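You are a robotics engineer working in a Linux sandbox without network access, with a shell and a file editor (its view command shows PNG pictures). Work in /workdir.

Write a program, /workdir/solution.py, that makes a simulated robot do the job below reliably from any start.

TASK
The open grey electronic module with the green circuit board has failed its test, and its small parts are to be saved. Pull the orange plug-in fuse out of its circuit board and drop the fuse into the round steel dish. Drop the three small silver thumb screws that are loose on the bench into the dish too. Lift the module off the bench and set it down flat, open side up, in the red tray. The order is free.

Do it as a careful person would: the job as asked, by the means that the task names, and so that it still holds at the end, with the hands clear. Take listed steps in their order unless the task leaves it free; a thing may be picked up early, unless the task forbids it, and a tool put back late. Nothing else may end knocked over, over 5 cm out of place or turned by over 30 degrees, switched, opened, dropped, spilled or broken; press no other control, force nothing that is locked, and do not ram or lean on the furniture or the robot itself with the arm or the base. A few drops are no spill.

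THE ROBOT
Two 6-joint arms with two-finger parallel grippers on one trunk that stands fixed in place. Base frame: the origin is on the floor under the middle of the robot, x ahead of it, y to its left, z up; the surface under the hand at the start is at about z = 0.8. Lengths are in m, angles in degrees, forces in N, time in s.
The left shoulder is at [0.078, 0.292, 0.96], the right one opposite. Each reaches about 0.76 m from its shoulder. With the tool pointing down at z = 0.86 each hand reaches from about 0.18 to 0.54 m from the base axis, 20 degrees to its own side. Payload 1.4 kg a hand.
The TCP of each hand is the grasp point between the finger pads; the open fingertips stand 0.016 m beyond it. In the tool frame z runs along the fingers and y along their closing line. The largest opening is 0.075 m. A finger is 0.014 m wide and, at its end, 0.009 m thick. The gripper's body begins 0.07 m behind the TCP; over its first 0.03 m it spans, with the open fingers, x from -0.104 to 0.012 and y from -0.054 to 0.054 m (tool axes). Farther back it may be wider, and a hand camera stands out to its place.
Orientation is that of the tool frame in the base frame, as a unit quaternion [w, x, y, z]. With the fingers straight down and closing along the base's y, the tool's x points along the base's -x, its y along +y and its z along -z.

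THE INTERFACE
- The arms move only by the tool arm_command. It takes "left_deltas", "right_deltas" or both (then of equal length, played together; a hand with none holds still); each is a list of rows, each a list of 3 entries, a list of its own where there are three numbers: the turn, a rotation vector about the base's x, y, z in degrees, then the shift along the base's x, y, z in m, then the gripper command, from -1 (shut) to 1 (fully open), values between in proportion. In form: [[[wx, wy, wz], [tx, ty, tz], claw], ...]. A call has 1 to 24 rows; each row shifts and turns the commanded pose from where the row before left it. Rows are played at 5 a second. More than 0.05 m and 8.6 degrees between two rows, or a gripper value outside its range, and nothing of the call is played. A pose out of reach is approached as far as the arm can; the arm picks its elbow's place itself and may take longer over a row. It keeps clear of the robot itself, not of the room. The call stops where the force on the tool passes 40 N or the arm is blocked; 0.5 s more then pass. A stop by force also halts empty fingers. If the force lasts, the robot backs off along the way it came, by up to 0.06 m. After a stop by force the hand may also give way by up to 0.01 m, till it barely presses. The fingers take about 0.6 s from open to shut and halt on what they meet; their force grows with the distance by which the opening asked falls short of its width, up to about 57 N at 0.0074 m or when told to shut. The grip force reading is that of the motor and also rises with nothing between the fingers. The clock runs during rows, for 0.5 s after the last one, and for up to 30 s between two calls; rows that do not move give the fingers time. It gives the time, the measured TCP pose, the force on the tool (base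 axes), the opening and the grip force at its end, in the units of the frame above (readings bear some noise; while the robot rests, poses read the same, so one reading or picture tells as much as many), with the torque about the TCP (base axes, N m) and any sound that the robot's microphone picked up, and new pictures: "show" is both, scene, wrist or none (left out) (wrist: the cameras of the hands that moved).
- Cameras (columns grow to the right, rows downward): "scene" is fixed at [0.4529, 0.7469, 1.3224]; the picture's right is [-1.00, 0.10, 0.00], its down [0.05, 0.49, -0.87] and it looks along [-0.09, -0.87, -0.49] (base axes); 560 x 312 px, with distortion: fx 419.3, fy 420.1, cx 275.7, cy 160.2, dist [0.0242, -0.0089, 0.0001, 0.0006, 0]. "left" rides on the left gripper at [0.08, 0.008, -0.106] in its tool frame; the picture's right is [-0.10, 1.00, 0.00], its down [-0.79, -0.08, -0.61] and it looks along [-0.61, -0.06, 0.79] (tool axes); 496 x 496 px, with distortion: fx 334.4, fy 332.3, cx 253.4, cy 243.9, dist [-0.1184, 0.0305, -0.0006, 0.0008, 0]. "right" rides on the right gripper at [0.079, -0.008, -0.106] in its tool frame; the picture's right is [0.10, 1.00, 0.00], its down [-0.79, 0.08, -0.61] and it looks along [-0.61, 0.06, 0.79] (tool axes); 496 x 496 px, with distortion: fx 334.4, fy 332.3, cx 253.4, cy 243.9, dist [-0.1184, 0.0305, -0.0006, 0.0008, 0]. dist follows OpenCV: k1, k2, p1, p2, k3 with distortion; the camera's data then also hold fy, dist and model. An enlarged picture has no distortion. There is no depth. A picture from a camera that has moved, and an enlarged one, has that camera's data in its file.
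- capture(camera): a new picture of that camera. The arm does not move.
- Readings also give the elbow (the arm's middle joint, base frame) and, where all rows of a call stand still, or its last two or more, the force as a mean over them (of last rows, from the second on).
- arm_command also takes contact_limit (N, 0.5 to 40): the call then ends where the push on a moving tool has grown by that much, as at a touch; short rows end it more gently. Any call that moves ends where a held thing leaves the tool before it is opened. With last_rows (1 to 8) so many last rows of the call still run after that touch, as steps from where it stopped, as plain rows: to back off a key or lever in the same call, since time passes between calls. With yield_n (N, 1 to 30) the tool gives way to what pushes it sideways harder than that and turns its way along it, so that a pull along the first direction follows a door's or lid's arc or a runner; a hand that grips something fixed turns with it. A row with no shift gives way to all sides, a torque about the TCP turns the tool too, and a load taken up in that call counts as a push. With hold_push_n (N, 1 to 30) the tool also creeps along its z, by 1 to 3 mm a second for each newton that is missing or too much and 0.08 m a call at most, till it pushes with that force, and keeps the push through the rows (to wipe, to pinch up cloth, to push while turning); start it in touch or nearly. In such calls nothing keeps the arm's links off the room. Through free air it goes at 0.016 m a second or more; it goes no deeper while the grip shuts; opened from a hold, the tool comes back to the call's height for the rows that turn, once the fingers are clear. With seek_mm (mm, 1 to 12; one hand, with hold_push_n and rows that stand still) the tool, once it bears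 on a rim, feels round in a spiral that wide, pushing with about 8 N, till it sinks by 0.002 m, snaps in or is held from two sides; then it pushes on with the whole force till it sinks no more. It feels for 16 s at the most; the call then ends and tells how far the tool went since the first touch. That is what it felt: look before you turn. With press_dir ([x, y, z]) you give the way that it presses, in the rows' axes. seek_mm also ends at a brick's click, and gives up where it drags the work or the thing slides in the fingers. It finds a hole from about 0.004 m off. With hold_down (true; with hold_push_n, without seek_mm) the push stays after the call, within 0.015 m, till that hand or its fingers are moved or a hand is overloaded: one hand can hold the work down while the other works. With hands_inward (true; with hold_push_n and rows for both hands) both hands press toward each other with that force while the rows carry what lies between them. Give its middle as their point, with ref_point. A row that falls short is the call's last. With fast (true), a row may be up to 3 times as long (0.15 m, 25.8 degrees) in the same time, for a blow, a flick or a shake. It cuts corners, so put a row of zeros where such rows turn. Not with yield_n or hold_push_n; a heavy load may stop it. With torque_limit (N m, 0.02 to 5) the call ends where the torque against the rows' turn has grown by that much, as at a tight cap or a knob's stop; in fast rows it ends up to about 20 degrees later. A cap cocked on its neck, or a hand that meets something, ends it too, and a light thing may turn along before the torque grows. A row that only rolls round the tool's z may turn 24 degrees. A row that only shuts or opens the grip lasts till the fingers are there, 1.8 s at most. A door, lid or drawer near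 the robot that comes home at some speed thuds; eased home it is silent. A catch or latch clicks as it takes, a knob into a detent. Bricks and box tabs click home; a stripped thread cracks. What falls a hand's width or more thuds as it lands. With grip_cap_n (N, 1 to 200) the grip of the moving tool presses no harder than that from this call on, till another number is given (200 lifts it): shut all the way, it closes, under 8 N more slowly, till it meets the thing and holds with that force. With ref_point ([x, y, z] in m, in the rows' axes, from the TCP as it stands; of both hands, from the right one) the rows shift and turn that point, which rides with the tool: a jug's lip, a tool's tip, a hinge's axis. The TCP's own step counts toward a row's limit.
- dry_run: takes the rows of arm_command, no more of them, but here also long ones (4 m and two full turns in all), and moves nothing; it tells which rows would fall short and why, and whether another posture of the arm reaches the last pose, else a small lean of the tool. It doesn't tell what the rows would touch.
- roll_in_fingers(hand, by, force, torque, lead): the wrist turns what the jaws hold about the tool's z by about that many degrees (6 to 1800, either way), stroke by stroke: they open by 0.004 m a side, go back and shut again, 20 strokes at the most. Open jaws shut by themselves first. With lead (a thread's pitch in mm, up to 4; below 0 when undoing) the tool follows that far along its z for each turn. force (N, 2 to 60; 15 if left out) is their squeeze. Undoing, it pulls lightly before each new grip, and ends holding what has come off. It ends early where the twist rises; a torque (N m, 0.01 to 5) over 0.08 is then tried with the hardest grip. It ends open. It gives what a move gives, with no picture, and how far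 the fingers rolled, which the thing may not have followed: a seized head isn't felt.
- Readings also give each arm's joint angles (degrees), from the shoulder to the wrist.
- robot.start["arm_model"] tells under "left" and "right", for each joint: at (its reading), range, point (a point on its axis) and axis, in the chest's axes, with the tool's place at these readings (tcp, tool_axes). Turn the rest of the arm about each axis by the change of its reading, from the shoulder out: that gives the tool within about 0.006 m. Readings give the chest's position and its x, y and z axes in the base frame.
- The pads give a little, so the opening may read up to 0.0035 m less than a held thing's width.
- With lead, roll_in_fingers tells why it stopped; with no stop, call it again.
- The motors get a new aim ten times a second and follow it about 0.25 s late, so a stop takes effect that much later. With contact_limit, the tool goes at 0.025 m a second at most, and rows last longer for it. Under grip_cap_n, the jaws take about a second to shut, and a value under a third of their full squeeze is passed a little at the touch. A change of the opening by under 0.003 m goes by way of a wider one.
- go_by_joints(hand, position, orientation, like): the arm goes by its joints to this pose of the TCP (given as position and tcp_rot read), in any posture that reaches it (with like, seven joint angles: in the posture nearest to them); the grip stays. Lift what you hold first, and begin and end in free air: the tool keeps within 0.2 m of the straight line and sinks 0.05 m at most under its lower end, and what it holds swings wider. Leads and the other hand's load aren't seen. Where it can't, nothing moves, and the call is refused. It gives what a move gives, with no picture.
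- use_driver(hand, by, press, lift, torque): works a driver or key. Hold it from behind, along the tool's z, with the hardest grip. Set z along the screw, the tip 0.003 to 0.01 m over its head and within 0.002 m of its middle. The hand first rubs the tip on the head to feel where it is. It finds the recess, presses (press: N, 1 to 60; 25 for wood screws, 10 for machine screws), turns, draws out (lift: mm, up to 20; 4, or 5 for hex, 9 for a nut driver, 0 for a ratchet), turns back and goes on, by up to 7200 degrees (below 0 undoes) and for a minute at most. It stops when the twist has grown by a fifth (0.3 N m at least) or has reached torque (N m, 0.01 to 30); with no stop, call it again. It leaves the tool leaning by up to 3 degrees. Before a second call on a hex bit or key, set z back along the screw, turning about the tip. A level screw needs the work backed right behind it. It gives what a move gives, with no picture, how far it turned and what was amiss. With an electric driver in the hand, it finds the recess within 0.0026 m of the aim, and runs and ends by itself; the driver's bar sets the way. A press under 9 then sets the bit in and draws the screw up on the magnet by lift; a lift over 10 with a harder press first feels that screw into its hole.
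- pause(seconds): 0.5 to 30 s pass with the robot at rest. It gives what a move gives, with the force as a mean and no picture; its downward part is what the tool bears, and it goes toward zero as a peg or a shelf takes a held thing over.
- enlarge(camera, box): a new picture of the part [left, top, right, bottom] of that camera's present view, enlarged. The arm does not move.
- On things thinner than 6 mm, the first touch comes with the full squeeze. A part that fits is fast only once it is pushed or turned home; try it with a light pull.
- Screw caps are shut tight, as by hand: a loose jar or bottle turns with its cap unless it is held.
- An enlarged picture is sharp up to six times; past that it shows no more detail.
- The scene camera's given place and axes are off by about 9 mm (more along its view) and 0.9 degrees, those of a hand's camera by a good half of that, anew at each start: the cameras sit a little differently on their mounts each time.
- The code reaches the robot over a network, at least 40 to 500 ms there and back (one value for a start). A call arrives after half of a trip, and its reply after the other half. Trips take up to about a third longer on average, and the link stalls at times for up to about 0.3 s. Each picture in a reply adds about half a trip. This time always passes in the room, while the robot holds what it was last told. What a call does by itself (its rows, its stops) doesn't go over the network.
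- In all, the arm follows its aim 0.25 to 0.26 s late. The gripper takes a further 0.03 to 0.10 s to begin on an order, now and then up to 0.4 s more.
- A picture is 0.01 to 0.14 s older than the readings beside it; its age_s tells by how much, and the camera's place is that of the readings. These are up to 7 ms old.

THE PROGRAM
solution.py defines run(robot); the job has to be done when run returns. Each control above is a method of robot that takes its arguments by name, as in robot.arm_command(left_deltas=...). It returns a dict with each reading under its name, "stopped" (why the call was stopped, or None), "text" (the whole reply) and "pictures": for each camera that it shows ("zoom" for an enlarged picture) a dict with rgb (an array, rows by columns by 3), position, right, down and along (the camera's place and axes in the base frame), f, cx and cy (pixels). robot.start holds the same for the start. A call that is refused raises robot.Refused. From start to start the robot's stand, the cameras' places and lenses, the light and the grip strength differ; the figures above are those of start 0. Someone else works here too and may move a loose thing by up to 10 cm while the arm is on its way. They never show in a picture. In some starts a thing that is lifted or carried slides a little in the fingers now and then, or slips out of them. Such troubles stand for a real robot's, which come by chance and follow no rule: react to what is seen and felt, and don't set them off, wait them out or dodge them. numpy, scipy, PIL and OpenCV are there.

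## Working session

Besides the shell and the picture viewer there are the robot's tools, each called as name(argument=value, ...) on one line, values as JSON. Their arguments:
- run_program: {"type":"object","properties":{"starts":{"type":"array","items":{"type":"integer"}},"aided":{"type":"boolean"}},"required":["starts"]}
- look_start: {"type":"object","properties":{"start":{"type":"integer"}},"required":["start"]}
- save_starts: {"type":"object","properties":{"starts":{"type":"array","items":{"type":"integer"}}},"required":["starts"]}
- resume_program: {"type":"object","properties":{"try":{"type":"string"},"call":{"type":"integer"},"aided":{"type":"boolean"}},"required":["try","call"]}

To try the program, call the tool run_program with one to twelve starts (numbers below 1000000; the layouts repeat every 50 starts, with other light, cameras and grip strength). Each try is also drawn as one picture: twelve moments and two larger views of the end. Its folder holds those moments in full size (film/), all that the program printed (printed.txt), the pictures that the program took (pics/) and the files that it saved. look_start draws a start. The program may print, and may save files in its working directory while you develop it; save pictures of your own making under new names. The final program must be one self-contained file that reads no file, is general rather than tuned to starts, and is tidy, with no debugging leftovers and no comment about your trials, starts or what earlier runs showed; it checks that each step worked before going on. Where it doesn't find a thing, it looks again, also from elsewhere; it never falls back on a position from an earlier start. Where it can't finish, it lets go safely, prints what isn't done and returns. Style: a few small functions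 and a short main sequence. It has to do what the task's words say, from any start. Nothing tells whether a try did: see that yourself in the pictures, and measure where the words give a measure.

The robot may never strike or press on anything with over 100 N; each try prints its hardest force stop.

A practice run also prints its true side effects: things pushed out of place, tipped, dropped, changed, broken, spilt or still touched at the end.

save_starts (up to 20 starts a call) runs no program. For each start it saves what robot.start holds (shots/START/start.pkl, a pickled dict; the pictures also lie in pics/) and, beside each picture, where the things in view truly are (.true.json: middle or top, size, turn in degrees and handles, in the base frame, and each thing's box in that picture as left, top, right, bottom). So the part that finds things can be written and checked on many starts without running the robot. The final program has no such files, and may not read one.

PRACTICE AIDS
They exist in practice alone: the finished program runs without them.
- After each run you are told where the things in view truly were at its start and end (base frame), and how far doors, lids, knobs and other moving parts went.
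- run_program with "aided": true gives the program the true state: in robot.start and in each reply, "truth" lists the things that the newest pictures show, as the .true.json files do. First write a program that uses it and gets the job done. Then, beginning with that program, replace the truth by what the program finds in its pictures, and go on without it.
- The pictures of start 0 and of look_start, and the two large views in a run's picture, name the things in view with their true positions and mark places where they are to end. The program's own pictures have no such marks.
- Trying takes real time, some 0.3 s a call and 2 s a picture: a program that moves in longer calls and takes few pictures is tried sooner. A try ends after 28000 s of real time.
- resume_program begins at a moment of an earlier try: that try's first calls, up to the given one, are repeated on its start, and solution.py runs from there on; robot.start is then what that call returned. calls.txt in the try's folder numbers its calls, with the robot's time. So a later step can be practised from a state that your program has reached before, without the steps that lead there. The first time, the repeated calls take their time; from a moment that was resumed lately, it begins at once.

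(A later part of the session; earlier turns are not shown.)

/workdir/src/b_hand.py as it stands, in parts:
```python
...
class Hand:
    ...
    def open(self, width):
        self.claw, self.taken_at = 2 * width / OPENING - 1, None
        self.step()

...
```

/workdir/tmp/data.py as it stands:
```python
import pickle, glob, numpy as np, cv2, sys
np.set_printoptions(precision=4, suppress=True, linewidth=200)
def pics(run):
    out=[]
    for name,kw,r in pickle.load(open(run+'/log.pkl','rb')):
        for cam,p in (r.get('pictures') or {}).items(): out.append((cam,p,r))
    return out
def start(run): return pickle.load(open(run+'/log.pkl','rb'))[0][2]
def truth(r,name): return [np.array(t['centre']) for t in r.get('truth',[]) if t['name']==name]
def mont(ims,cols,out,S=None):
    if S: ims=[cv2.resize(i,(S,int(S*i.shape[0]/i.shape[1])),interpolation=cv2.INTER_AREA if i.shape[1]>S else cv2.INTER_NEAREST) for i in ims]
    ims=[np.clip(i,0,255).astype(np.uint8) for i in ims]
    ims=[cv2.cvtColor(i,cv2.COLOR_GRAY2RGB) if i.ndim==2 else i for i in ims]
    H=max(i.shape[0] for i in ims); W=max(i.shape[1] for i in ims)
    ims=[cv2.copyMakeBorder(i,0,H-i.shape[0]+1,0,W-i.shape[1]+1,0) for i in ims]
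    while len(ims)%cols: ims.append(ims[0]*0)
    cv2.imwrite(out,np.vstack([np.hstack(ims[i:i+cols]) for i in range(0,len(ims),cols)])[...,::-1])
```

```bash
cd /workdir; cat src/b_hand.py src/c_job.py
```

```text
# ---- Moving ----


class Setback(Exception):
    """A step did not work out and has to be begun afresh."""


def require(condition, trouble):
    if not condition:
        raise Setback(trouble)


def found(thing, name):
    require(thing is not None, f"{name} is not to be seen")
    return thing


class Hand:
    """One arm with its gripper and camera. Poses are the readings, put right by what the camera has shown."""

    def __init__(self, robot, side, readings):
        self.robot, self.side, self.readings = robot, side, readings
        self.model = robot.start["arm_model"][side]
        self.shoulder = np.array(self.model["point"][0])
        self.twist, self.rise, self.mount, self.levelled = np.eye(3), 0.0, np.zeros(3), False
        self.claw, self.taken_at, self.heard, self.strain = 1.0, None, "", np.zeros((2, 3))
        self.first_view, self.first_pose = View(robot.start["pictures"][side]), self.pose
        self.brightest = self.first_view.rgb.max(2)

    def read(self, name):
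        return np.array(self.readings[f"{self.side}_{name}"])

    def frames(self):
        """The tool's axes as read, and as they would be without the last joint's roll."""
        axes = Rotation.from_quat(self.read("tcp_rot"), scalar_first=True).as_matrix()
        roll = self.read("joint angles")[-1] * np.dot(self.model["axis"][-1], self.model["tool_axes"][2])
        return axes, axes @ turn([0, 0, -roll])

    @property
    def pose(self):
        axes, unrolled = self.frames()
        swing = (unrolled - tool_axes(0, 0)) @ (self.twist - np.eye(3)) @ [0, 0, WRIST_LENGTH]
        return Pose(self.read("position") + swing + UP * self.rise, unrolled @ self.twist @ unrolled.T @ axes)

    def view(self, picture):
        given, (pos, axes) = camera_pose(picture), self.pose
        fix = axes @ self.frames()[0].T
        return View(picture, Pose(pos + fix @ (given.pos - self.read("position")) + axes @ self.mount, fix @ given.axes))

    def look(self):
        view = self.view(self.robot.capture(camera=self.side)["pictures"][self.side])
        if not self.levelled:
            self.brightest = np.maximum(self.brightest, view.rgb.max(2))
        return view

    def zoom(self, view, point, half):
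        """An enlarged picture of what the present view shows within half of a point."""
        pixel, span = view.project(point), half * view.focal / np.linalg.norm(point - view.pos)
        require(view.shows(pixel), "the thing to look at is out of view")
        box = np.clip([pixel - span, pixel + span], 0, np.array(view.grey.shape[::-1]) - 1)
        return self.view(self.robot.enlarge(camera=self.side, box=box.round().astype(int).ravel().tolist())["pictures"]["zoom"])

    def find_mount(self):
        """The open fingertips, dark in every picture so far, tell where the camera really sits."""
        view = self.first_view
        tips = np.array([self.first_pose.at(0.0045, way * (OPENING / 2 + 0.0016), 0.016) for way in (-1, 1)])
        rays = view.rays([find_fingertip(self.brightest, guess) for guess in view.project(tips)])
        across = np.eye(3) - rays[:, :, None] * rays[:, None, :]
        pos = np.linalg.solve(across.sum(0), np.einsum("kij,kj->i", across, tips))
        note('   mount', self.side, (pos - view.pos) @ self.first_pose.axes * 1000, np.linalg.norm(across[0] @ (tips[0] - pos)) * 1000)
        if np.linalg.norm(across[0] @ (tips[0] - pos)) < 0.002 and np.linalg.norm(pos - view.pos) < 0.025:
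            self.mount = (pos - view.pos) @ self.first_pose.axes

    def level(self, module):
        """The module, flat on the bench, tells how the hand's tilt and height differ from the readings."""
        seen, unrolled = self.pose.local(module.pos), self.frames()[1]
        self.twist = unrolled.T @ upright(module.axes) @ unrolled @ self.twist
        self.rise += BENCH + MODULE_HEIGHT - self.pose.at(*seen)[2]
        self.levelled = True
        note('   level', self.side, turn_between(np.eye(3), self.twist), self.rise)

    def step(self, shift=np.zeros(3), spin=np.zeros(3), pace=0.03, **options):
        """Shift and turn the commanded pose, and let the arm settle."""
        count = int(np.clip(np.ceil(max(np.linalg.norm(shift) / pace, np.linalg.norm(spin) / 7)), 1, 22))
        rows = [[(spin / count).tolist(), (shift / count).tolist(), self.claw]] * count + [[[0] * 3, [0] * 3, self.claw]] * 2
        reply = self.robot.arm_command(**{f"{self.side}_deltas": rows}, **options)
        self.readings.update(reply)
        self.heard += reply.get("heard") or ""
        if reply["stopped"]:
            self.strain[:] = 0
            raise Setback(f"the {self.side} arm {reply['stopped']}")

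    def move(self, pos, axes=None, within=0.012, pace=0.03, slack=0.012):
        """Go to a pose and make up for what the soft joints leave, but never by so much as to shove or press."""
        axes = self.pose.axes if axes is None else axes
        self.step(pos - self.pose.pos, turn_between(self.pose.axes, axes), pace)
        idle = np.zeros(3)
        for _ in range(6):
            miss = pos - self.pose.pos
            held_up = max(-idle[2], np.linalg.norm(idle[:2])) > 0.024 or self.read("wrist_force")[2] > 12
            if np.linalg.norm(miss) < within or held_up:
                break
            self.step(miss, turn_between(self.pose.axes, axes), pace)
            idle += pos - self.pose.pos
        if np.linalg.norm(pos - self.pose.pos) > within and idle[2] < -0.012:
            self.step(-0.7 * idle, pace=pace)
        require(np.linalg.norm(pos - self.pose.pos) < within + slack, f"the {self.side} hand did not get to its place")

    def touch_down(self, pos):
        """Sink to a place in short steps, but no farther than to a light touch."""
        for _ in range(8):
            miss = pos - self.pose.pos
            if np.linalg.norm(miss) < 0.002 or self.read("wrist_force")[2] > 6.5:
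                return
            self.step(np.maximum(miss, -0.01), pace=0.005)

    def travel(self, pos, axes, within=0.012, pace=0.03, slack=0.012):
        """Go to a pose by a way that leads over the things on the bench."""
        if flat_gap(pos, self.pose.pos) > 0.025:
            self.lift_clear(pace)
            if pos[2] < CLEAR_HEIGHT:
                self.move(np.r_[pos[:2], CLEAR_HEIGHT], axes, pace=pace)
        self.move(pos, axes, within, pace, slack)

    def lift_clear(self, pace=0.03):
        if self.pose.pos[2] < CLEAR_HEIGHT - 0.012:
            self.move(np.r_[self.pose.pos[:2], CLEAR_HEIGHT], pace=pace)

    def park(self):
        spot = np.array([0.28, 1.15 * self.shoulder[1], 1.0])
        if np.linalg.norm(spot - self.pose.pos) > 0.04:
            self.travel(spot, tool_axes(0, 15), within=0.03)

    def bearing(self, point):
        return heading(point - self.shoulder)

    def lean_for(self, point):
        """How far the fingers have to swing forward to work at a point."""
        return np.interp(flat_gap(point, self.shoulder), [0.465, 0.655], [12, 54])

    def survey(self, point, yaw=None):
        """Look from high up, with a point in the part of the picture that the fingers leave free."""
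        yaw = self.bearing(point) if yaw is None else yaw
        lean = np.interp(flat_gap(point, self.shoulder), [0.35, 0.78], [14, 38])
        axes, height = tool_axes(yaw, lean), 1.0 + 0.0022 * lean
        camera = axes @ self.first_pose.local(self.first_view.pos)
        ahead = (height + camera[2] - point[2]) * np.tan(np.radians([lean + 2, lean + 29])).mean()
        pos = point - camera - turn([0, 0, yaw]) @ [ahead, 0, 0]
        self.travel(np.r_[pos[:2], height], axes, within=0.03, slack=0.1)
        return self.look()

    def open(self, width):
        self.claw, self.taken_at = 2 * width / OPENING - 1, None
        self.step()

    def take(self, least, most, name, force=200):
        self.claw, self.taken_at, self.heard = -1.0, self.pose, ""
        self.step(grip_cap_n=force)
        require(least < self.read("opening") < most, f"the fingers did not shut on {name}")

    def holds(self):
        return self.taken_at is not None and self.read("opening") > 0.0012

    def chain(self, angles):
        """How the tool is turned and shifted from the model's at these joint angles, and each joint's line."""
        rot, off, lines = np.eye(3), np.zeros(3), []
        for at, point, axis, angle in zip(self.model["at"], np.array(self.model["point"]), np.array(self.model["axis"]), angles):
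            lines.append((rot @ point + off, rot @ axis))
            spin = turn(axis * (angle - at))
            off, rot = off + rot @ (point - spin @ point), rot @ spin
        return rot @ self.model["tcp"] + off, rot, lines

    def exert(self, force, lever=np.zeros(3)):
        """Strain the soft joints so that they exert a further force, without the tool wandering."""
        angles = self.read("joint angles")
        tcp, rot, lines = self.chain(angles)
        torques = np.array([np.cross(axis, tcp + lever - point) @ force for point, axis in lines])
        bent_tcp, bent_rot, _ = self.chain(angles + np.degrees(torques / JOINT_STIFFNESS))
        strain = np.array([bent_tcp - tcp, turn_between(rot, bent_rot)])
        self.strain += strain
        self.step(*strain, pace=0.008)

    def relax(self):
        strain, self.strain = self.strain, np.zeros((2, 3))
        if strain.any():
            self.step(*-strain, pace=0.008)


# ---- The job ----


class Job:
    """The two hands, where things were last seen, and how far the work has got."""

    def __init__(self, robot):
        readings = dict(robot.start)
        self.left, self.right = self.hands = Hand(robot, "left", readings), Hand(robot, "right", readings)
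        self.places, self.rims, self.tried = {}, {}, []
        self.first_stand, self.holder_empty, self.screws_dropped = None, False, 0

    def use(self, side):
        """One hand, with the other out of its way."""
        hand, other = self.hands if side == "left" else self.hands[::-1]
        other.park()
        return hand

    def search(self, hand, name, finder, height, yaw=None):
        """Look where a thing was last seen and then all over the work area, until it is seen from a good place."""
        known = [self.places[name]] if name in self.places else []
        for aim in known + [np.r_[spot, height] for spot in SEARCH_SPOTS[name]]:
            for _ in range(3):
                view = hand.survey(aim, yaw)
                place = finder(view, aim)
                note('   search', hand.side, name, aim, place)
                if place is None:
                    break
                self.places[name] = np.r_[place[:2], height]
                if flat_gap(place, aim) < 0.04:
                    return view, self.places[name]
                aim = self.places[name]
        raise Setback(f"the {name} is not to be seen")

    def survey_dish(self, hand):
        view, dish = self.search(hand, "dish", find_dish, DISH_RIM)
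        self.rims["dish"] = dish + CIRCLE * DISH_RADIUS
        return view, dish

    def survey_tray(self, hand):
        tray = find_tray(self.search(hand, "tray", lambda view, _: getattr(find_tray(view), "pos", None), TRAY_RIM + 0.025)[0])
        self.rims["tray"] = tray.at(0, 0, TRAY_RIM - TRAY_FLOOR) + SQUARE * np.r_[TRAY_HALF, 0] @ tray.axes.T
        return tray

    def survey_module(self, hand, least=3):
        def finder(view, aim):
            board = find_board(view)
            return getattr(find_module(hand.zoom(view, aim, 0.15), aim, 4), "pos", None) if board is None else board

        for yaw in (0, -15, -30) if hand is self.left else (None, 65, 80):
            view, near = self.search(hand, "module", finder, BENCH + MODULE_HEIGHT, yaw)
            module = find_module(hand.zoom(view, near, 0.15), near, least)
            if module is not None:
                note('   module', hand.side, module.pos, turn_between(np.eye(3), module.axes), truth('electronic module'))
                return self.remember_module(module)
        raise Setback("the module's rim is not to be seen")

    def remember_module(self, module):
        self.places["module"] = np.r_[module.pos[:2], BENCH + MODULE_HEIGHT]
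        self.rims["module"] = module.pos + MODULE_EDGES @ module.axes.T
        return module


def get_bearings(job):
    """Set each hand's readings right by its own fingertips and by the module."""
    for side in ("right", "left"):
        hand = job.use(side)
        if not hand.levelled:
            job.survey_dish(hand)
            job.survey_module(hand)
            hand.find_mount()
            hand.level(job.survey_module(hand, least=4))
    job.first_stand = job.places["module"]


def close_in(hand, module, goal, height, least=2, loose=False):
    """Go to a height over a pose that is given in the module's axes, and find the module anew from there."""
    hand.travel(module.at(*goal.pos + UP * height), module.axes @ goal.axes, within=0.004 + height / 10)
    return found(track_module(hand.look(), module, least, loose), "the module")


def module_stays(hand, module, within):
    seen = track_module(hand.look(), module, least=1)
    return seen is not None and np.linalg.norm(seen.pos - module.pos) < within


def hold_module_down(hand, module):
    """Lay the shut fingers across the rim beside the fuse and press lightly."""
    axes = tool_axes(60, 54, 90)
    goal = Pose(RIM_HOLD - 0.016 * axes[:, 2], axes)
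    hand.open(OPENING)
    module = close_in(hand, module, Pose(goal.pos, tool_axes(60, 45, 90)), 0.075, loose=True)
    hand.open(0)
    module = close_in(hand, module, goal, 0.04)
    hand.move(module.at(*goal.pos) + UP * 0.005, within=0.005, pace=0.008)
    hand.exert(-UP * 6)
    off = module.local(hand.pose.pos) - goal.pos
    note('   hold', off * 1000, truth('electronic module'))
    require(abs(off).max() < 0.01 and off[2] > -0.006, "the holding hand missed the module's rim")


def pull_fuse(job, hand):
    """Take the fuse by its ends and pull ever harder until it comes out."""
    module = job.survey_module(hand)
    axes = tool_axes(0, hand.lean_for(module.pos))
    goal = Pose(FUSE_SEAT + UP * 0.0085 - axes @ [-0.004, 0, 0.004], axes)
    hand.open(0.033)
    for height, least in ((0.06, 2), (0.028, 1)):
        module = close_in(hand, module, goal, height, least)
    job.holder_empty = find_fuse(hand.look(), module.at(*FUSE_SEAT), 0.008) is None
    require(not job.holder_empty, "the fuse is not in its holder")
    hand.move(module.at(*goal.pos), within=0.0025, pace=0.01)
    hand.take(0.017, 0.025, "the fuse")
    start, axes = hand.pose
    for _ in range(10):
        if "pop" not in hand.heard and hand.pose.pos[2] < start[2] + 0.012:
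            hand.exert(UP * 2)
    is_out = "pop" in hand.heard or (hand.pose.pos[2] > start[2] + 0.012 and module_stays(hand, module, 0.004))
    require(is_out, "the fuse does not come out")
    hand.strain[:] = 0
    hand.move(start + UP * 0.06, axes, pace=0.012)


def choose_axes(hand, part, width, shank, rims, tried):
    """The fingers' axes for a small part: clear of what stands around it, across its shank, and not as tried in vain."""
    edges = np.vstack(list(rims.values())) - part
    walls = np.vstack([edges, edges * [1, 1, 0]])
    reach, bearing, lean = flat_gap(part, hand.shoulder), hand.bearing(part), hand.lean_for(part)
    vain = [heading(old.axes[:, 1]) - 90 for old in tried if flat_gap(old.pos, part) < 0.012]

    def cost(option):
        x, y, z = (walls @ tool_axes(*option)).T
        back = np.maximum(-z, 0)
        room = np.max([x - 0.009, -x - 0.009 - 0.6 * back, abs(y) - width / 2 - 0.009 - 0.4 * np.maximum(back - 0.02, 0)], 0)
        askew = 0 if shank is None else max(crossing(option[0], heading(shank)) - 15, 0)
        again = sum(max(40 - crossing(option[0], old), 0) for old in vain)
        return abs(option - [bearing, lean]).sum() / 2 + askew + 3 * again + 2000 * np.maximum(0.004 - room, 0).sum()

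    yaws = bearing + np.linspace(-1, 1, 31) * np.interp(reach, [0.42, 0.56], [105, 30])
    return tool_axes(*min(np.array(list(itertools.product(yaws, [lean, 0 if reach < 0.44 else lean]))), key=cost))


def look_at_fuse(hand, near):
    """The fuse's place, taken anew unless a wall hides part of it."""
    fuse = find_fuse(hand.look(), near, 0.03, least=0.018)
    note('   loose fuse', near, fuse, truth('plug-in fuse'))
    return near if fuse is None else fuse, None


def look_at_screw(hand, near):
    """The place of the screw's head and, if it lies, the way its shank points."""
    view = hand.look()
    screws = [screw for screw in find_screws(view) if flat_gap(screw, near) < 0.04]
    require(screws, "the screw is no longer in its place")
    near = min(screws, key=lambda screw: flat_gap(screw, near))
    head, shank = found(measure_screw(hand.zoom(view, near, 0.035), near), "the screw")
    require(LYING - 0.012 < head[2] < HEAD_STANDING + 0.012, "what was taken for a screw is none")
    return head, shank if head[2] < (HEAD_STANDING + LYING) / 2 else None


def pick_part(job, hand, name, part):
    """Close in on a loose part, looking twice, and take it; one that lies is taken gently, with the fingertips."""
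    look, width = (look_at_fuse, 0.034) if name == "fuse" else (look_at_screw, 0.032)
    shank, tried = None, job.tried
    hand.open(width)
    for height, within in ((0.09, 0.012), (0.04, 0.003)):
        axes = choose_axes(hand, part, width, shank, job.rims, tried)
        job.tried = tried + [Pose(part, axes)]
        hand.travel(part - axes @ PAD_GRIP + UP * height, axes, within)
        part, shank = look(hand, part)
    stands = name == "screw" and shank is None
    if stands:
        hand.move(part - axes @ PAD_GRIP, axes, within=0.002, pace=0.01)
    else:
        hand.touch_down(part - axes @ TIP_GRIP)
    note('   off', hand.pose.local(part) * 1000, heading(axes[:, 1]) - 90)
    hand.take(0.002, 0.032, f"the {name}", force=200 if stands else 15)


def drop_in_dish(job, hand):
    """Carry what the hand holds to the dish, make sure that the dish is still there, and let go just over its rim."""
    for _ in range(4):
        aim = job.places["dish"]
        axes = tool_axes(hand.bearing(aim), max(hand.lean_for(aim), 18))
        hand.travel(aim + UP * 0.08 - unit((aim - hand.shoulder) * [1, 1, 0]) * 0.03, axes, pace=0.02)
        dish = find_dish(hand.look(), aim)
        note('   dish', aim, dish)
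        if dish is not None and flat_gap(dish, aim) < 0.03:
            hand.travel(dish + UP * 0.018, axes, within=0.009, pace=0.02)
            require(hand.holds(), "the part slipped out on the way")
            job.places["dish"] = dish
            hand.open(0.036)
            hand.lift_clear()
            return
        job.survey_dish(hand)
    raise Setback("the dish does not stay in its place")


def fuse_in_dish(view, dish):
    return find_fuse(view, np.r_[dish[:2], DISH_FLOOR + 0.006], DISH_RADIUS) is not None


def save_fuse(job):
    """Get the fuse from the module to the dish; one that has fallen beside the module is left to save_loose_parts."""
    left, right = job.hands
    if job.holder_empty:
        module = job.survey_module(left)
        fuse = find_fuse(left.look(), np.r_[module.pos[:2], LYING_ON_BOARD], 0.11)
        if fuse is None or np.any(abs(module.local(fuse)[:2]) > MODULE_HALF):
            return
        pick_part(job, left, "fuse", fuse)
        left.move(left.pose.pos + UP * 0.04, pace=0.01)
        job.holder_empty = module_stays(left, module, 0.012)
        require(job.holder_empty, "the module comes up with the fuse")
    else:
        hold_module_down(right, job.survey_module(right))
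        pull_fuse(job, left)
        note('   after', truth('electronic module'), truth('plug-in fuse'))
        right.relax()
        right.step(UP * 0.02, pace=0.01)
        right.move(right.pose.at(0, 0, -0.05), pace=0.015)
        right.park()
    drop_in_dish(job, left)
    require(fuse_in_dish(*job.survey_dish(left)), "the fuse missed the dish")


def grip_module(hand, module, lean):
    """Take the module by its left wall, a little on the near side of the middle, and lift it; gives its pose."""
    goal = Pose(WALL_GRIP, tool_axes(0, lean))
    viewpoint = Pose(WALL_GRIP, tool_axes(0, min(lean, max(hand.lean_for(module.pos), 30) - pitch(module))))
    hand.open(0.032)
    module = close_in(hand, module, viewpoint, 0.075, least=1, loose=True)
    hand.move(module.at(*goal.pos + UP * 0.04), module.axes @ goal.axes)
    hand.move(module.at(*goal.pos), within=0.004, pace=0.01)
    hand.take(0.0015, 0.008, "the module's wall")
    hand.exert(UP * MODULE_WEIGHT, module.pos - hand.pose.pos)
    lifted = Pose(np.r_[module.pos[:2], BENCH + MODULE_HEIGHT + 0.07], upright(module.axes) @ module.axes)
    return steer_module(hand, module, lifted, within=0.01)


def steer_module(hand, module, goal, within=0.025):
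    """Move the hand so that the module in it goes from the pose it was seen in toward a goal; gives the pose reached."""
    before = hand.pose
    fix = goal.axes @ module.axes.T
    hand.move(goal.pos + fix @ (before.pos - module.pos), fix @ before.axes, within, pace=0.012, slack=0.02)
    note('   steered', truth('electronic module'))
    return Pose(hand.pose.at(*before.local(module.pos)), hand.pose.axes @ before.axes.T @ module.axes)


def watch_tray(hand, module):
    """The tray and the module over it as the free hand sees them; the latter is None where it is hidden."""
    view = hand.look()
    tray = found(find_tray(view), "the tray")
    close = hand.zoom(view, module.pos, 0.15)
    module = track_module(close, module, loose=True) or find_module(close, module.pos)
    if module: note('   watch tray', tray.pos, turn_between(np.eye(3), tray.axes)[2].round(1), 'module', tray.local(module.pos), turn_between(tray.axes, module.axes).round(1), truth('electronic module'))
    return tray, module


def lies_in(tray, module):
    off = abs(tray.local(module.pos) - UP * MODULE_HEIGHT)
    return np.all(off < [0.06, 0.055, 0.012]) and module.axes[2, 2] > np.cos(np.radians(5))


def lower_into_tray(hand, watcher, tray, module):
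    """Bring the module over the tray and, once it is seen well inside the rim, down near the floor; gives its pose."""
    heights = [0.07, 0.02]
    for _ in range(6):
        spot = np.clip(tray.local(module.pos)[:2], [0, -0.005], [0.02, 0.005])
        module = steer_module(hand, module, Pose(tray.at(*spot, MODULE_HEIGHT + heights[0]), tray.axes))
        tray, seen = watch_tray(watcher, module)
        module = seen or module
        inside = np.all(abs(tray.local(module.pos)[:2] - [0.009, 0]) < 0.024)
        if inside and np.linalg.norm(turn_between(tray.axes, module.axes)) < 7:
            heights.pop(0)
            if not heights:
                return module
    raise Setback("the module does not get over the tray")


def set_down(hand, module, ground):
    """Lower the held module the last bit, take the strain off the arm, let go and draw back."""
    hand.step(UP * (ground + MODULE_HEIGHT - module.pos[2] - 0.003), pace=0.005)
    hand.relax()
    note('   down', truth('electronic module'))
    hand.open(0.025)
    hand.move(hand.pose.pos + [-0.01, 0, 0.06], pace=0.015)


def put_module_back(job, hand, module):
    """Stand a module whose far side has come to rest on a rim flat on the bench again; gives its pose."""
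    module = grip_module(hand, module, 22)
    for height in (0.07, 0.02):
        module = steer_module(hand, module, Pose(job.first_stand + UP * height, upright(module.axes) @ module.axes))
    set_down(hand, module, BENCH - 0.005)
    return job.survey_module(hand)


def stow_module(job):
    """Set the module down in the tray with the left hand, while the right one watches."""
    left, right = job.hands
    module = job.survey_module(job.use("left"))
    if pitch(module) > 6:
        module = put_module_back(job, left, module)
    tray = job.survey_tray(job.use("right"))
    module = grip_module(left, module, left.lean_for(tray.at(*WALL_GRIP)))
    set_down(left, lower_into_tray(left, right, tray, module), TRAY_FLOOR)
    left.park()
    tray, module = watch_tray(right, Pose(tray.at(0, 0, MODULE_HEIGHT), tray.axes))
    require(lies_in(tray, job.remember_module(found(module, "the module"))), "the module does not lie flat in the tray")


def find_loose_part(job, lookouts):
    """Each hand looks on its own side of the dish; gives (hand, name, place) of a small part on the bench, or None."""
    def rank(part):
        return flat_gap(part[1], hand.shoulder) + sum(flat_gap(part[1], old.pos) < 0.02 for old in job.tried)

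    dish = job.places["dish"]
    for x, y in lookouts:
        hand = job.use("left" if y > 0 else "right")
        view = hand.survey(dish + [x, y, -0.02])
        parts = [("screw", screw) for screw in find_screws(view)] + [("fuse", find_fuse(view, np.r_[dish[:2], LYING], 0.3))]
        parts = [(name, place) for name, place in parts if place is not None and DISH_RADIUS < flat_gap(place, dish) < 0.3
                 and (place - dish)[1] * np.sign(y) > -0.015 and flat_gap(place, job.places["module"]) > 0.13]
        note('   loose', x, y, [p[1] for p in parts])
        if parts:
            return hand, *min(parts, key=rank)
    return None


def save_loose_parts(job):
    """Drop the screws in the dish, and the fuse too if it has fallen on the bench."""
    for _ in range(6):
        view, dish = job.survey_dish(job.use("right"))
        close = job.right.zoom(view, dish - UP * 0.02, 0.075)
        has_fuse, screws = fuse_in_dish(close, dish), count_screws(close, dish)
        note('   count', has_fuse, screws, sum(flat_gap(np.array(t[0]), dish) < 0.075 and t[0][2] > 0.816 for t in truth('lid thumb screw')))
        part = find_loose_part(job, AROUND_DISH[:1] if has_fuse and screws >= 3 else AROUND_DISH)
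        if part is None:
            require(has_fuse, "the fuse is neither in the dish nor on the bench")
            require(max(screws, job.screws_dropped) >= 3, "a screw is neither in the dish nor on the bench")
            return
        hand, name, place = part
        pick_part(job, hand, name, place)
        drop_in_dish(job, hand)
        job.screws_dropped += name == "screw"
    raise Setback("parts still lie on the bench")


def let_go(hand):
    """Put back what the hand still holds, and take it clear of the bench."""
    for release in (
        lambda: hand.holds() and hand.travel(*hand.taken_at, pace=0.012),
        hand.relax,
        lambda: hand.taken_at is not None and hand.open(0.032),
        hand.park,
    ):
        try:
            release()
        except (Setback, hand.robot.Refused) as trouble:
            print("While letting go:", trouble)


def attempt(job, step, tries, task):
    """Do a step, beginning it afresh after each setback; tells whether it worked."""
    note('==', step.__name__)
    for _ in range(tries):
        try:
            step(job)
            return True
        except (Setback, job.left.robot.Refused) as trouble:
            note('SETBACK', trouble)
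            print("Setback:", trouble)
        finally:
            for hand in job.hands:
                let_go(hand)
    print("Not done:", task)
    return False


def run(robot):
    job = Job(robot)
    if attempt(job, get_bearings, 4, "finding the module and the dish, and so the whole job"):
        attempt(job, save_fuse, 9, "taking the fuse from the module to the dish")
        attempt(job, stow_module, 7, "setting the module down in the tray")
        attempt(job, save_loose_parts, 6, "dropping all loose parts in the dish")
```

```bash
cd /workdir; ls runs/023_start42 runs/023_start42/pics | head -80; cat runs/023_start42/printed.txt; head -70 runs/023_start42/calls.txt | cut -c1-220; cat dev/rec.py | head -120; cat mk.sh mkfinal.sh
```

```text
runs/023_start42:
calls.txt
film
film.png
pics
printed.txt
solution.py

runs/023_start42/pics:
000_left.json
000_left.png
000_right.json
000_right.png
000_scene.json
000_scene.png
003_right.json
003_right.png
006_right.json
006_right.png
008_right.json
008_right.png
009_zoom.json
009_zoom.png
012_right.json
012_right.png
013_zoom.json
013_zoom.png
017_left.json
017_left.png
020_left.json
020_left.png
021_zoom.json
021_zoom.png
023_left.json
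023_left.png
024_zoom.json
024_zoom.png
028_right.json
028_right.png
029_zoom.json
029_zoom.png
034_right.json
034_right.png
037_right.json
037_right.png
041_right.json
041_right.png
042_zoom.json
042_zoom.png
047_right.json
047_right.png
050_right.json
050_right.png
054_right.json
054_right.png
055_zoom.json
055_zoom.png
060_right.json
060_right.png
063_right.json
063_right.png
067_right.json
067_right.png
068_zoom.json
068_zoom.png
072_right.json
072_right.png
076_right.json
076_right.png
080_right.json
080_right.png
081_zoom.json
081_zoom.png
085_right.json
085_right.png
089_right.json
089_right.png
093_right.json
093_right.png
094_zoom.json
Setback: the module is not to be seen
Setback: the module is not to be seen
Setback: the module is not to be seen
Setback: the module is not to be seen
Setback: the module is not to be seen
Setback: the module is not to be seen
Setback: the module is not to be seen
Setback: the module is not to be seen
Setback: the module is not to be seen
Not done: taking the fuse from the module to the dish
Setback: the fuse is neither in the dish nor on the bench
Setback: the fuse is neither in the dish nor on the bench
Setback: the fuse is neither in the dish nor on the bench
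Setback: the fuse is neither in the dish nor on the bench
Setback: the fuse is neither in the dish nor on the bench
Setback: the fuse is neither in the dish nor on the bench
Not done: dropping all loose parts in the dish
1 1.9 s arm_command
2 4.5 s arm_command
3 5.0 s capture
4 8.1 s arm_command
5 8.6 s capture
6 10.4 s arm_command
7 10.9 s capture
8 11.7 s enlarge
9 13.8 s arm_command
10 14.3 s capture
11 15.1 s enlarge
12 19.8 s arm_command
13 23.4 s arm_command
14 23.8 s capture
15 27.1 s arm_command
16 27.6 s capture
17 28.4 s enlarge
18 30.6 s arm_command
19 31.0 s capture
20 31.8 s enlarge
21 35.4 s arm_command
22 39.5 s arm_command
23 40.0 s capture
24 40.8 s enlarge
25 43.0 s arm_command
26 46.7 s arm_command
27 47.2 s capture
28 49.7 s arm_command
29 51.4 s arm_command
30 51.9 s capture
31 56.9 s arm_command
32 61.1 s arm_command
33 61.5 s capture
34 62.3 s enlarge
35 64.8 s arm_command
36 68.6 s arm_command
37 69.0 s capture
38 71.6 s arm_command
39 73.3 s arm_command
40 73.8 s capture
41 78.8 s arm_command
42 83.0 s arm_command
43 83.5 s capture
44 84.2 s enlarge
45 86.8 s arm_command
46 90.6 s arm_command
47 91.0 s capture
48 93.5 s arm_command
49 95.3 s arm_command
50 95.7 s capture
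51 100.8 s arm_command
52 105.0 s arm_command
53 105.5 s capture
54 106.3 s enlarge
55 108.8 s arm_command
56 112.6 s arm_command
57 113.1 s capture
58 115.6 s arm_command
59 117.4 s arm_command
60 117.8 s capture
61 122.9 s arm_command
62 127.1 s arm_command
63 127.5 s capture
64 128.3 s enlarge
65 131.0 s arm_command
66 134.8 s arm_command
67 135.2 s capture
68 137.7 s arm_command
69 139.5 s arm_command
70 139.9 s capture

# ---- dev only ----
import pickle as _pickle, traceback as _tb
np.set_printoptions(precision=4, suppress=True, linewidth=220)
_NOTES = open('notes.txt', 'w'); _LOG = []
def note(*a):
    print(*a, file=_NOTES); _NOTES.flush()
def _r(v, n=1): return np.round(np.array(v, float), n).tolist()
class _Rec:
    def __init__(s, robot): s._r = robot; s.start = robot.start; s.Refused = robot.Refused; _LOG.append(('start', {}, robot.start)); s.truth = robot.start.get('truth'); s.n = 0
    def __getattr__(s, name):
        f = getattr(s._r, name)
        def call(**kw):
            r = _fault(s, f, kw) if name == 'arm_command' else f(**kw)
            if name == 'arm_command': s.last = r
            _LOG.append((name, kw, r)); s.n += 1
            if r.get('truth'): s.truth = r['truth']
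            line = f"  #{s.n} {name}"
            for h in ('left', 'right'):
                if h + '_deltas' in kw and name == 'arm_command':
                    R = Rotation.from_quat(r[h + '_tcp_rot'], scalar_first=True).as_matrix()
                    line = f"  #{s.n} t={r['t']:.0f} {h[0].upper()} d={_r(np.sum([x[1] for x in kw[h+'_deltas']],0)*1000,0)} p={_r(np.array(r[h+'_position'])*1000)} rv={_r(turn_between(tool_axes(0,0),R))} F={r[h+'_wrist_force']} M={r[h+'_moment']} op={r[h+'_opening']*1000:.1f} gf={r[h+'_gripper_force']:.0f}"
            if name in ('capture', 'enlarge'): line += ' ' + kw['camera']
            r_ = r
            known = ('taken', 'stops so far', 'stopped', 'text', 't', 'truth', 'pictures', 'chest position', 'chest axes')
            extra = {k: v for k, v in r.items() if k not in known and not k.startswith(('left_', 'right_')) and 'joints allow' not in k}
            if r.get('stopped'): extra['stopped'] = r['stopped']
            note(line, str(extra)[:260] if extra else '')
            return r
        return call
import json as _json, os as _os
_FAULTS = dict(FAULTS_HERE)
def _fault(s, f, kw):
    (key, rows), *_ = kw.items(); h = key.split('_')[0]
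    if 'rng' not in s.__dict__:
        s.rng = np.random.default_rng(int(s.start['pictures']['left']['rgb'].sum()) + _FAULTS.get('seed', 0)); s.last = s.start
        s.due = {k: [s.rng.uniform(*v[:2]) for _ in range(v[2])] for k, v in _FAULTS.items() if k != 'seed'}; s.gone = 0
    op = s.last[h + '_opening']
    if rows[0][2] > -1 or op < 0.002 or s.last[h + '_gripper_force'] < 8:
        if rows[0][2] > -1: s.gone = 0
        return f(**kw)
    kind = 'module' if op < 0.006 and h == 'left' else 'fuse' if h == 'left' else 'screw'
    if not s.due.get(kind): return f(**kw)
    for k, row in enumerate(rows):
        s.gone += np.linalg.norm(row[1])
        if s.gone > s.due[kind][0]:
            s.due[kind].pop(0); still = [[0] * 3, [0] * 3]
            f(**{key: rows[:k + 1] + [still + [-1]]})
            f(**{key: [still + [2 * (op + 0.014) / OPENING - 1]] * 5}); r = f(**{key: [still + [-1]] * 3})
            note('FAULT', kind, round(s.gone, 3)); r['stopped'] = 'lost the ' + kind + ' (injected)'; s.gone = 0
            return r
    return f(**kw)
_run = run
_REC = []
def truth(name): return [(t['centre'], t['yaw'], t['tilt']) for t in (_REC[0].truth or []) if t['name'] == name]
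def run(robot):
    _REC.append(_Rec(robot))
    try: _run(_REC[0])
    except Exception as e: note(_tb.format_exc()[-700:]); print("CRASH", repr(e)[:200])
    finally: _pickle.dump(_LOG, open('log.pkl', 'wb'))
#!/bin/sh
cd /workdir && cat src/a_see.py src/b_hand.py src/c_job.py dev/rec.py | sed "s/FAULTS_HERE/$1/" > solution.py && python -c "import ast;ast.parse(open('solution.py').read())"
#!/bin/sh
cd /workdir && cat src/a_see.py src/b_hand.py src/c_job.py | grep -v -E '^\s*(if module: )?note\(' > solution.py && python -c "import ast;ast.parse(open('solution.py').read())" && grep -n -E 'note\(|truth' solution.py
```

```bash
cd /workdir; python - <<'E'
from PIL import Image
ims=[Image.open(f'runs/023_start42/pics/{n}.png').convert('RGB').resize((496,496)) for n in ('029_zoom','034_right','037_right','072_right','076_right','068_zoom')]
o=Image.new('RGB',(496*3,496*2))
for i,m in enumerate(ims): o.paste(m,(496*(i%3),496*(i//3)))
o.save('tmp/a.png')
E
cat runs/023_start42/pics/037_right.json
```

```text
{"position": [0.3025, 0.0453, 0.9666], "right": [0.1589, 0.5327, 0.8313], "down": [0.4691, -0.7816, 0.4111], "along": [0.8687, 0.3247, -0.374], "f": 334.4, "cx": 253.4, "cy": 243.9, "fy": 332.3, "dist": [-0.1184, 0.0305, -0.0006, 0.0008, 0], "model": "radial", "age_s": 0.045}
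```

View /workdir/tmp/a.png

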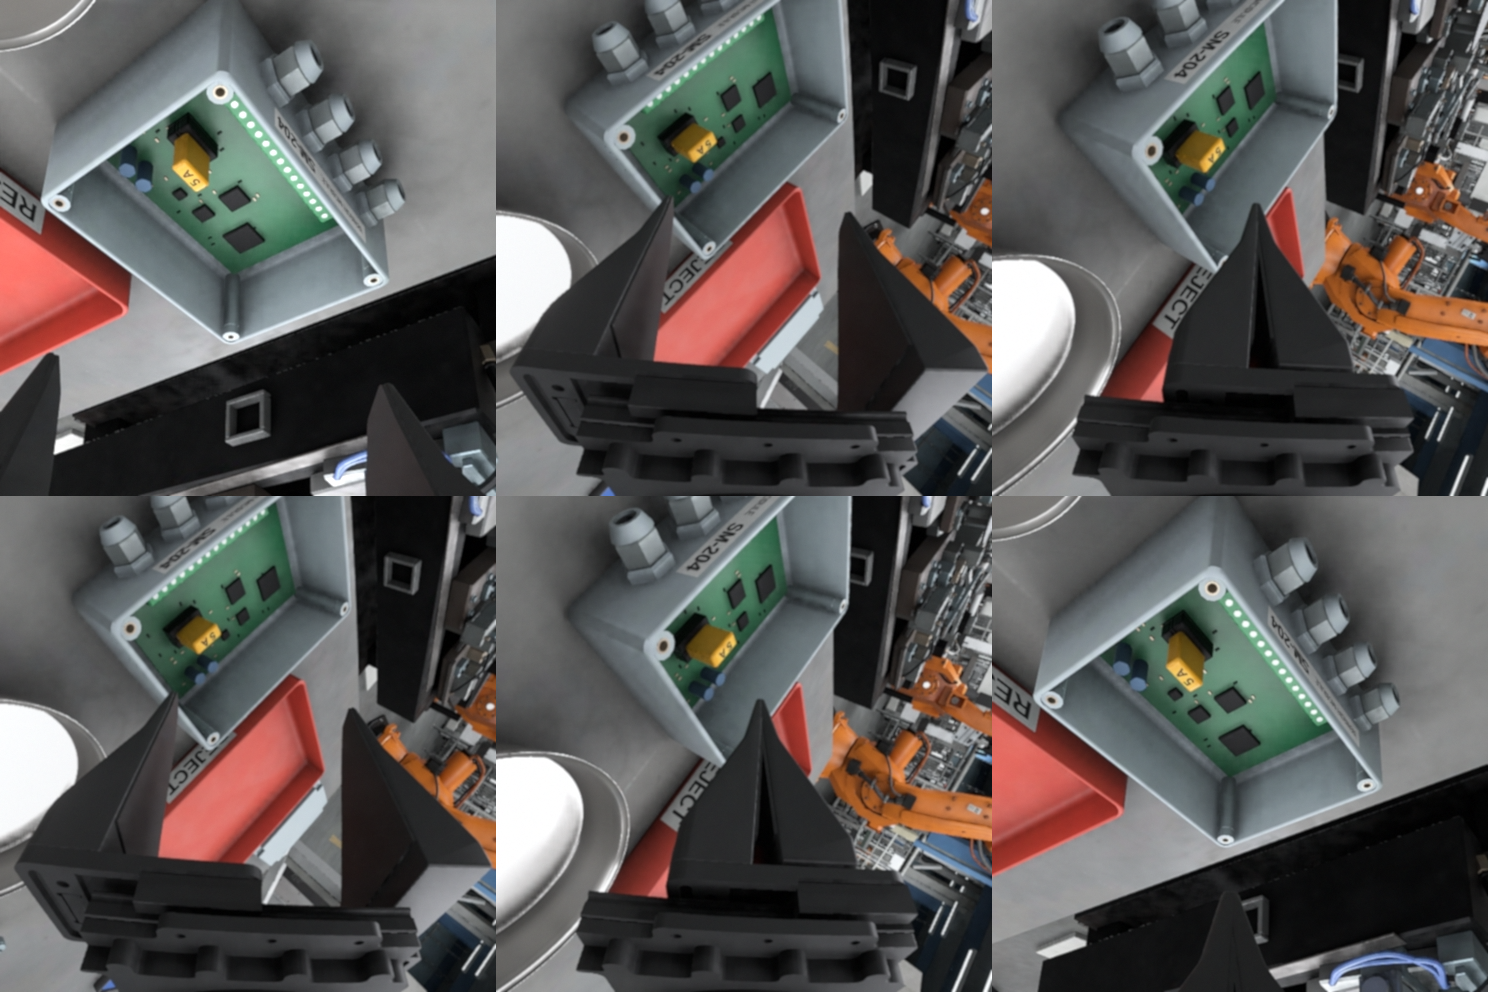

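```bash
cd /workdir; for s in 40 41 43 46; do echo == $s; cat runs/023_start$s/printed.txt; grep -n -v -E '^[0-9]+ [0-9.]+ s (arm_command|capture|enlarge)$' runs/023_start$s/calls.txt | head; ls runs/023_start$s/pics | grep png | tr '\n' ' '; done; cat tmp/n.sh tmp/s.sh tmp/pic.py
```

```text
== 40
Setback: the left arm stopped in row 6 (left hand): the arm was blocked; the commanded pose is now the measured one
000_left.png 000_right.png 000_scene.png 003_right.png 006_right.png 008_right.png 011_right.png 012_zoom.png 014_right.png 017_right.png 018_zoom.png 022_left.png 025_left.png 027_left.png 028_zoom.png 031_left.png 032_zoom.png 036_right.png 037_zoom.png 041_right.png 044_right.png 050_left.png 051_zoom.png 056_left.png 058_left.png 059_left.png 077_left.png 085_left.png 090_left.png 091_zoom.png 095_right.png 097_right.png 101_left.png 112_right.png 113_zoom.png 127_left.png 128_zoom.png 131_right.png 135_left.png 146_right.png 147_zoom.png 149_right.png 150_zoom.png 158_right.png 159_zoom.png 163_right.png 164_zoom.png 166_right.png 169_right.png 170_zoom.png 172_right.png 173_zoom.png 180_right.png 188_right.png 189_zoom.png 191_right.png 194_right.png 195_zoom.png 202_right.png 203_zoom.png 213_right.png 220_right.png 221_zoom.png 223_right.png 227_right.png 228_zoom.png 235_right.png 236_zoom.png 243_right.png 251_right.png 252_zoom.png 254_right.png 257_left.png 260_left.png 262_left.png 265_right.png 267_right.png 269_right.png == 41
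Setback: the tray is not to be seen
000_left.png 000_right.png 000_scene.png 003_right.png 006_right.png 008_right.png 010_right.png 012_zoom.png 014_right.png 015_zoom.png 019_left.png 022_left.png 023_zoom.png 025_left.png 026_zoom.png 030_right.png 031_zoom.png 035_right.png 039_right.png 044_left.png 045_zoom.png 050_left.png 053_left.png 054_left.png 068_left.png 077_left.png 081_left.png 082_zoom.png 086_right.png 090_left.png 101_right.png 112_left.png 113_zoom.png 117_right.png 120_left.png 131_right.png 132_zoom.png 134_right.png 135_zoom.png 142_right.png 143_zoom.png 147_right.png 148_zoom.png 150_right.png 153_right.png 154_zoom.png 156_right.png 157_zoom.png 164_right.png 171_right.png 172_zoom.png 174_right.png 177_right.png 178_zoom.png 184_right.png 185_zoom.png 192_right.png 198_right.png 199_zoom.png 201_right.png 205_right.png 206_zoom.png 209_right.png 210_zoom.png 220_right.png 228_right.png 229_zoom.png 231_right.png == 43
Setback: the module is not to be seen
000_left.png 000_right.png 000_scene.png 005_right.png 007_right.png 009_right.png 012_right.png 013_zoom.png 015_right.png 016_zoom.png 020_left.png 023_left.png 024_zoom.png 026_left.png 027_zoom.png 031_right.png 032_zoom.png 036_right.png 040_right.png 044_right.png 045_zoom.png 049_right.png 053_right.png 058_left.png 059_zoom.png 064_left.png 066_left.png 067_left.png 085_left.png 094_left.png 098_left.png 099_zoom.png 103_right.png 105_right.png 108_left.png 119_right.png 120_zoom.png 123_right.png 124_zoom.png 131_right.png 132_zoom.png 135_right.png 136_zoom.png 139_right.png 142_right.png 143_zoom.png 145_right.png 146_zoom.png 153_right.png 161_right.png 162_zoom.png 164_right.png 168_right.png 169_zoom.png 172_right.png 173_zoom.png 181_right.png 189_right.png 190_zoom.png 192_right.png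 196_right.png 197_zoom.png 200_right.png 201_zoom.png 209_right.png 216_right.png 217_zoom.png 219_right.png == 46
Setback: the tray is not to be seen
000_left.png 000_right.png 000_scene.png 005_right.png 007_right.png 009_right.png 012_right.png 013_zoom.png 015_right.png 016_zoom.png 020_left.png 023_left.png 025_left.png 026_zoom.png 028_left.png 029_zoom.png 033_right.png 034_zoom.png 038_right.png 042_right.png 047_left.png 048_zoom.png 053_left.png 055_left.png 056_left.png 070_left.png 078_left.png 082_left.png 083_zoom.png 087_right.png 091_left.png 102_right.png 113_left.png 114_zoom.png 118_right.png 121_left.png 132_right.png 133_zoom.png 135_right.png 136_zoom.png 143_right.png 144_zoom.png 148_right.png 149_zoom.png 151_right.png 154_right.png 155_zoom.png 157_right.png 158_zoom.png 164_right.png 171_right.png 172_zoom.png 174_right.png 177_right.png 178_zoom.png 182_right.png 183_zoom.png 189_right.png 196_right.png 197_zoom.png 199_right.png 202_right.png 203_zoom.png 206_right.png 207_zoom.png 217_right.png 223_right.png 224_zoom.png 226_right.png 230_left.png 232_left.png 234_left.png 237_right.png 239_right.png 241_right.png #!/bin/sh
# notes without the force columns
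sed -E 's/ M=\[[^]]*\]//; s/np\.float64//g; s/array//g' /workdir/runs/$1/notes.txt | grep -v -E 'capture|enlarge' | sed -E "s/ +/ /g; s/ gf=[0-9]+//" | cut -c1-${2:-170}
#!/bin/sh
# short notes: no moves
sed -E 's/np\.float64//g; s/array//g; s/ +/ /g; s/(\.[0-9]{3})[0-9]+/\1/g; s/\b0\././g' /workdir/runs/$1/notes.txt | grep -v -E '^ #|search|steered|mount|level' | cut -c1-${2:-150}
"""pic.py OUT COLS SIZE run:call ..."""
import sys; sys.path.insert(0,'tmp')
from data import *
ims=[];L={}
for a in sys.argv[4:]:
    run,k=a.split(':'); L.setdefault(run,pickle.load(open('runs/'+run+'/log.pkl','rb')))
    k=int(k)
    while not L[run][k][2].get('pictures'): k+=1
    ims.append(list(L[run][k][2]['pictures'].values())[0]['rgb'])
mont(ims,int(sys.argv[2]),sys.argv[1],int(sys.argv[3]))
```

```bash
cd /workdir; cat > tmp/raw.py <<'E'
"""raw.py COLS SIZE run:name ... -> tmp/a.png"""
import sys
from PIL import Image
c,s=int(sys.argv[1]),int(sys.argv[2])
ims=[]
for a in sys.argv[3:]:
    r,n=a.split(':'); ims.append(Image.open(f'runs/{r}/pics/{n}.png').convert('RGB').resize((s,s)))
o=Image.new('RGB',(s*c,s*((len(ims)+c-1)//c)))
for i,m in enumerate(ims): o.paste(m,(s*(i%c),s*(i//c)))
o.save('tmp/a.png')
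E
python tmp/raw.py 4 400 023_start41:086_right 023_start41:101_right 023_start41:117_right 023_start41:131_right 023_start46:087_right 023_start46:102_right 023_start46:118_right 023_start46:132_right 023_start40:097_right 023_start40:112_right 023_start40:127_left 023_start43:040_right; sed -n 85,115p runs/023_start40/calls.txt | tr '\n' ';'
```

```text
85 147.2 s arm_command;86 149.7 s arm_command;87 151.3 s arm_command;88 157.0 s arm_command;89 157.4 s capture;90 158.0 s enlarge;91 161.9 s arm_command;92 164.4 s arm_command;93 166.5 s arm_command;94 172.1 s arm_command;95 174.6 s arm_command;96 176.2 s arm_command;97 177.9 s arm_command;98 181.0 s arm_command;99 184.8 s arm_command;100 187.7 s arm_command;101 188.0 s capture;102 188.6 s enlarge;103 192.0 s arm_command;104 195.8 s arm_command;105 196.2 s capture;106 197.9 s arm_command;107 201.0 s arm_command;108 201.4 s capture;109 203.9 s arm_command;110 205.9 s arm_command;111 207.4 s arm_command;112 209.1 s arm_command;113 211.4 s arm_command;114 213.9 s arm_command;115 215.5 s arm_command;
```

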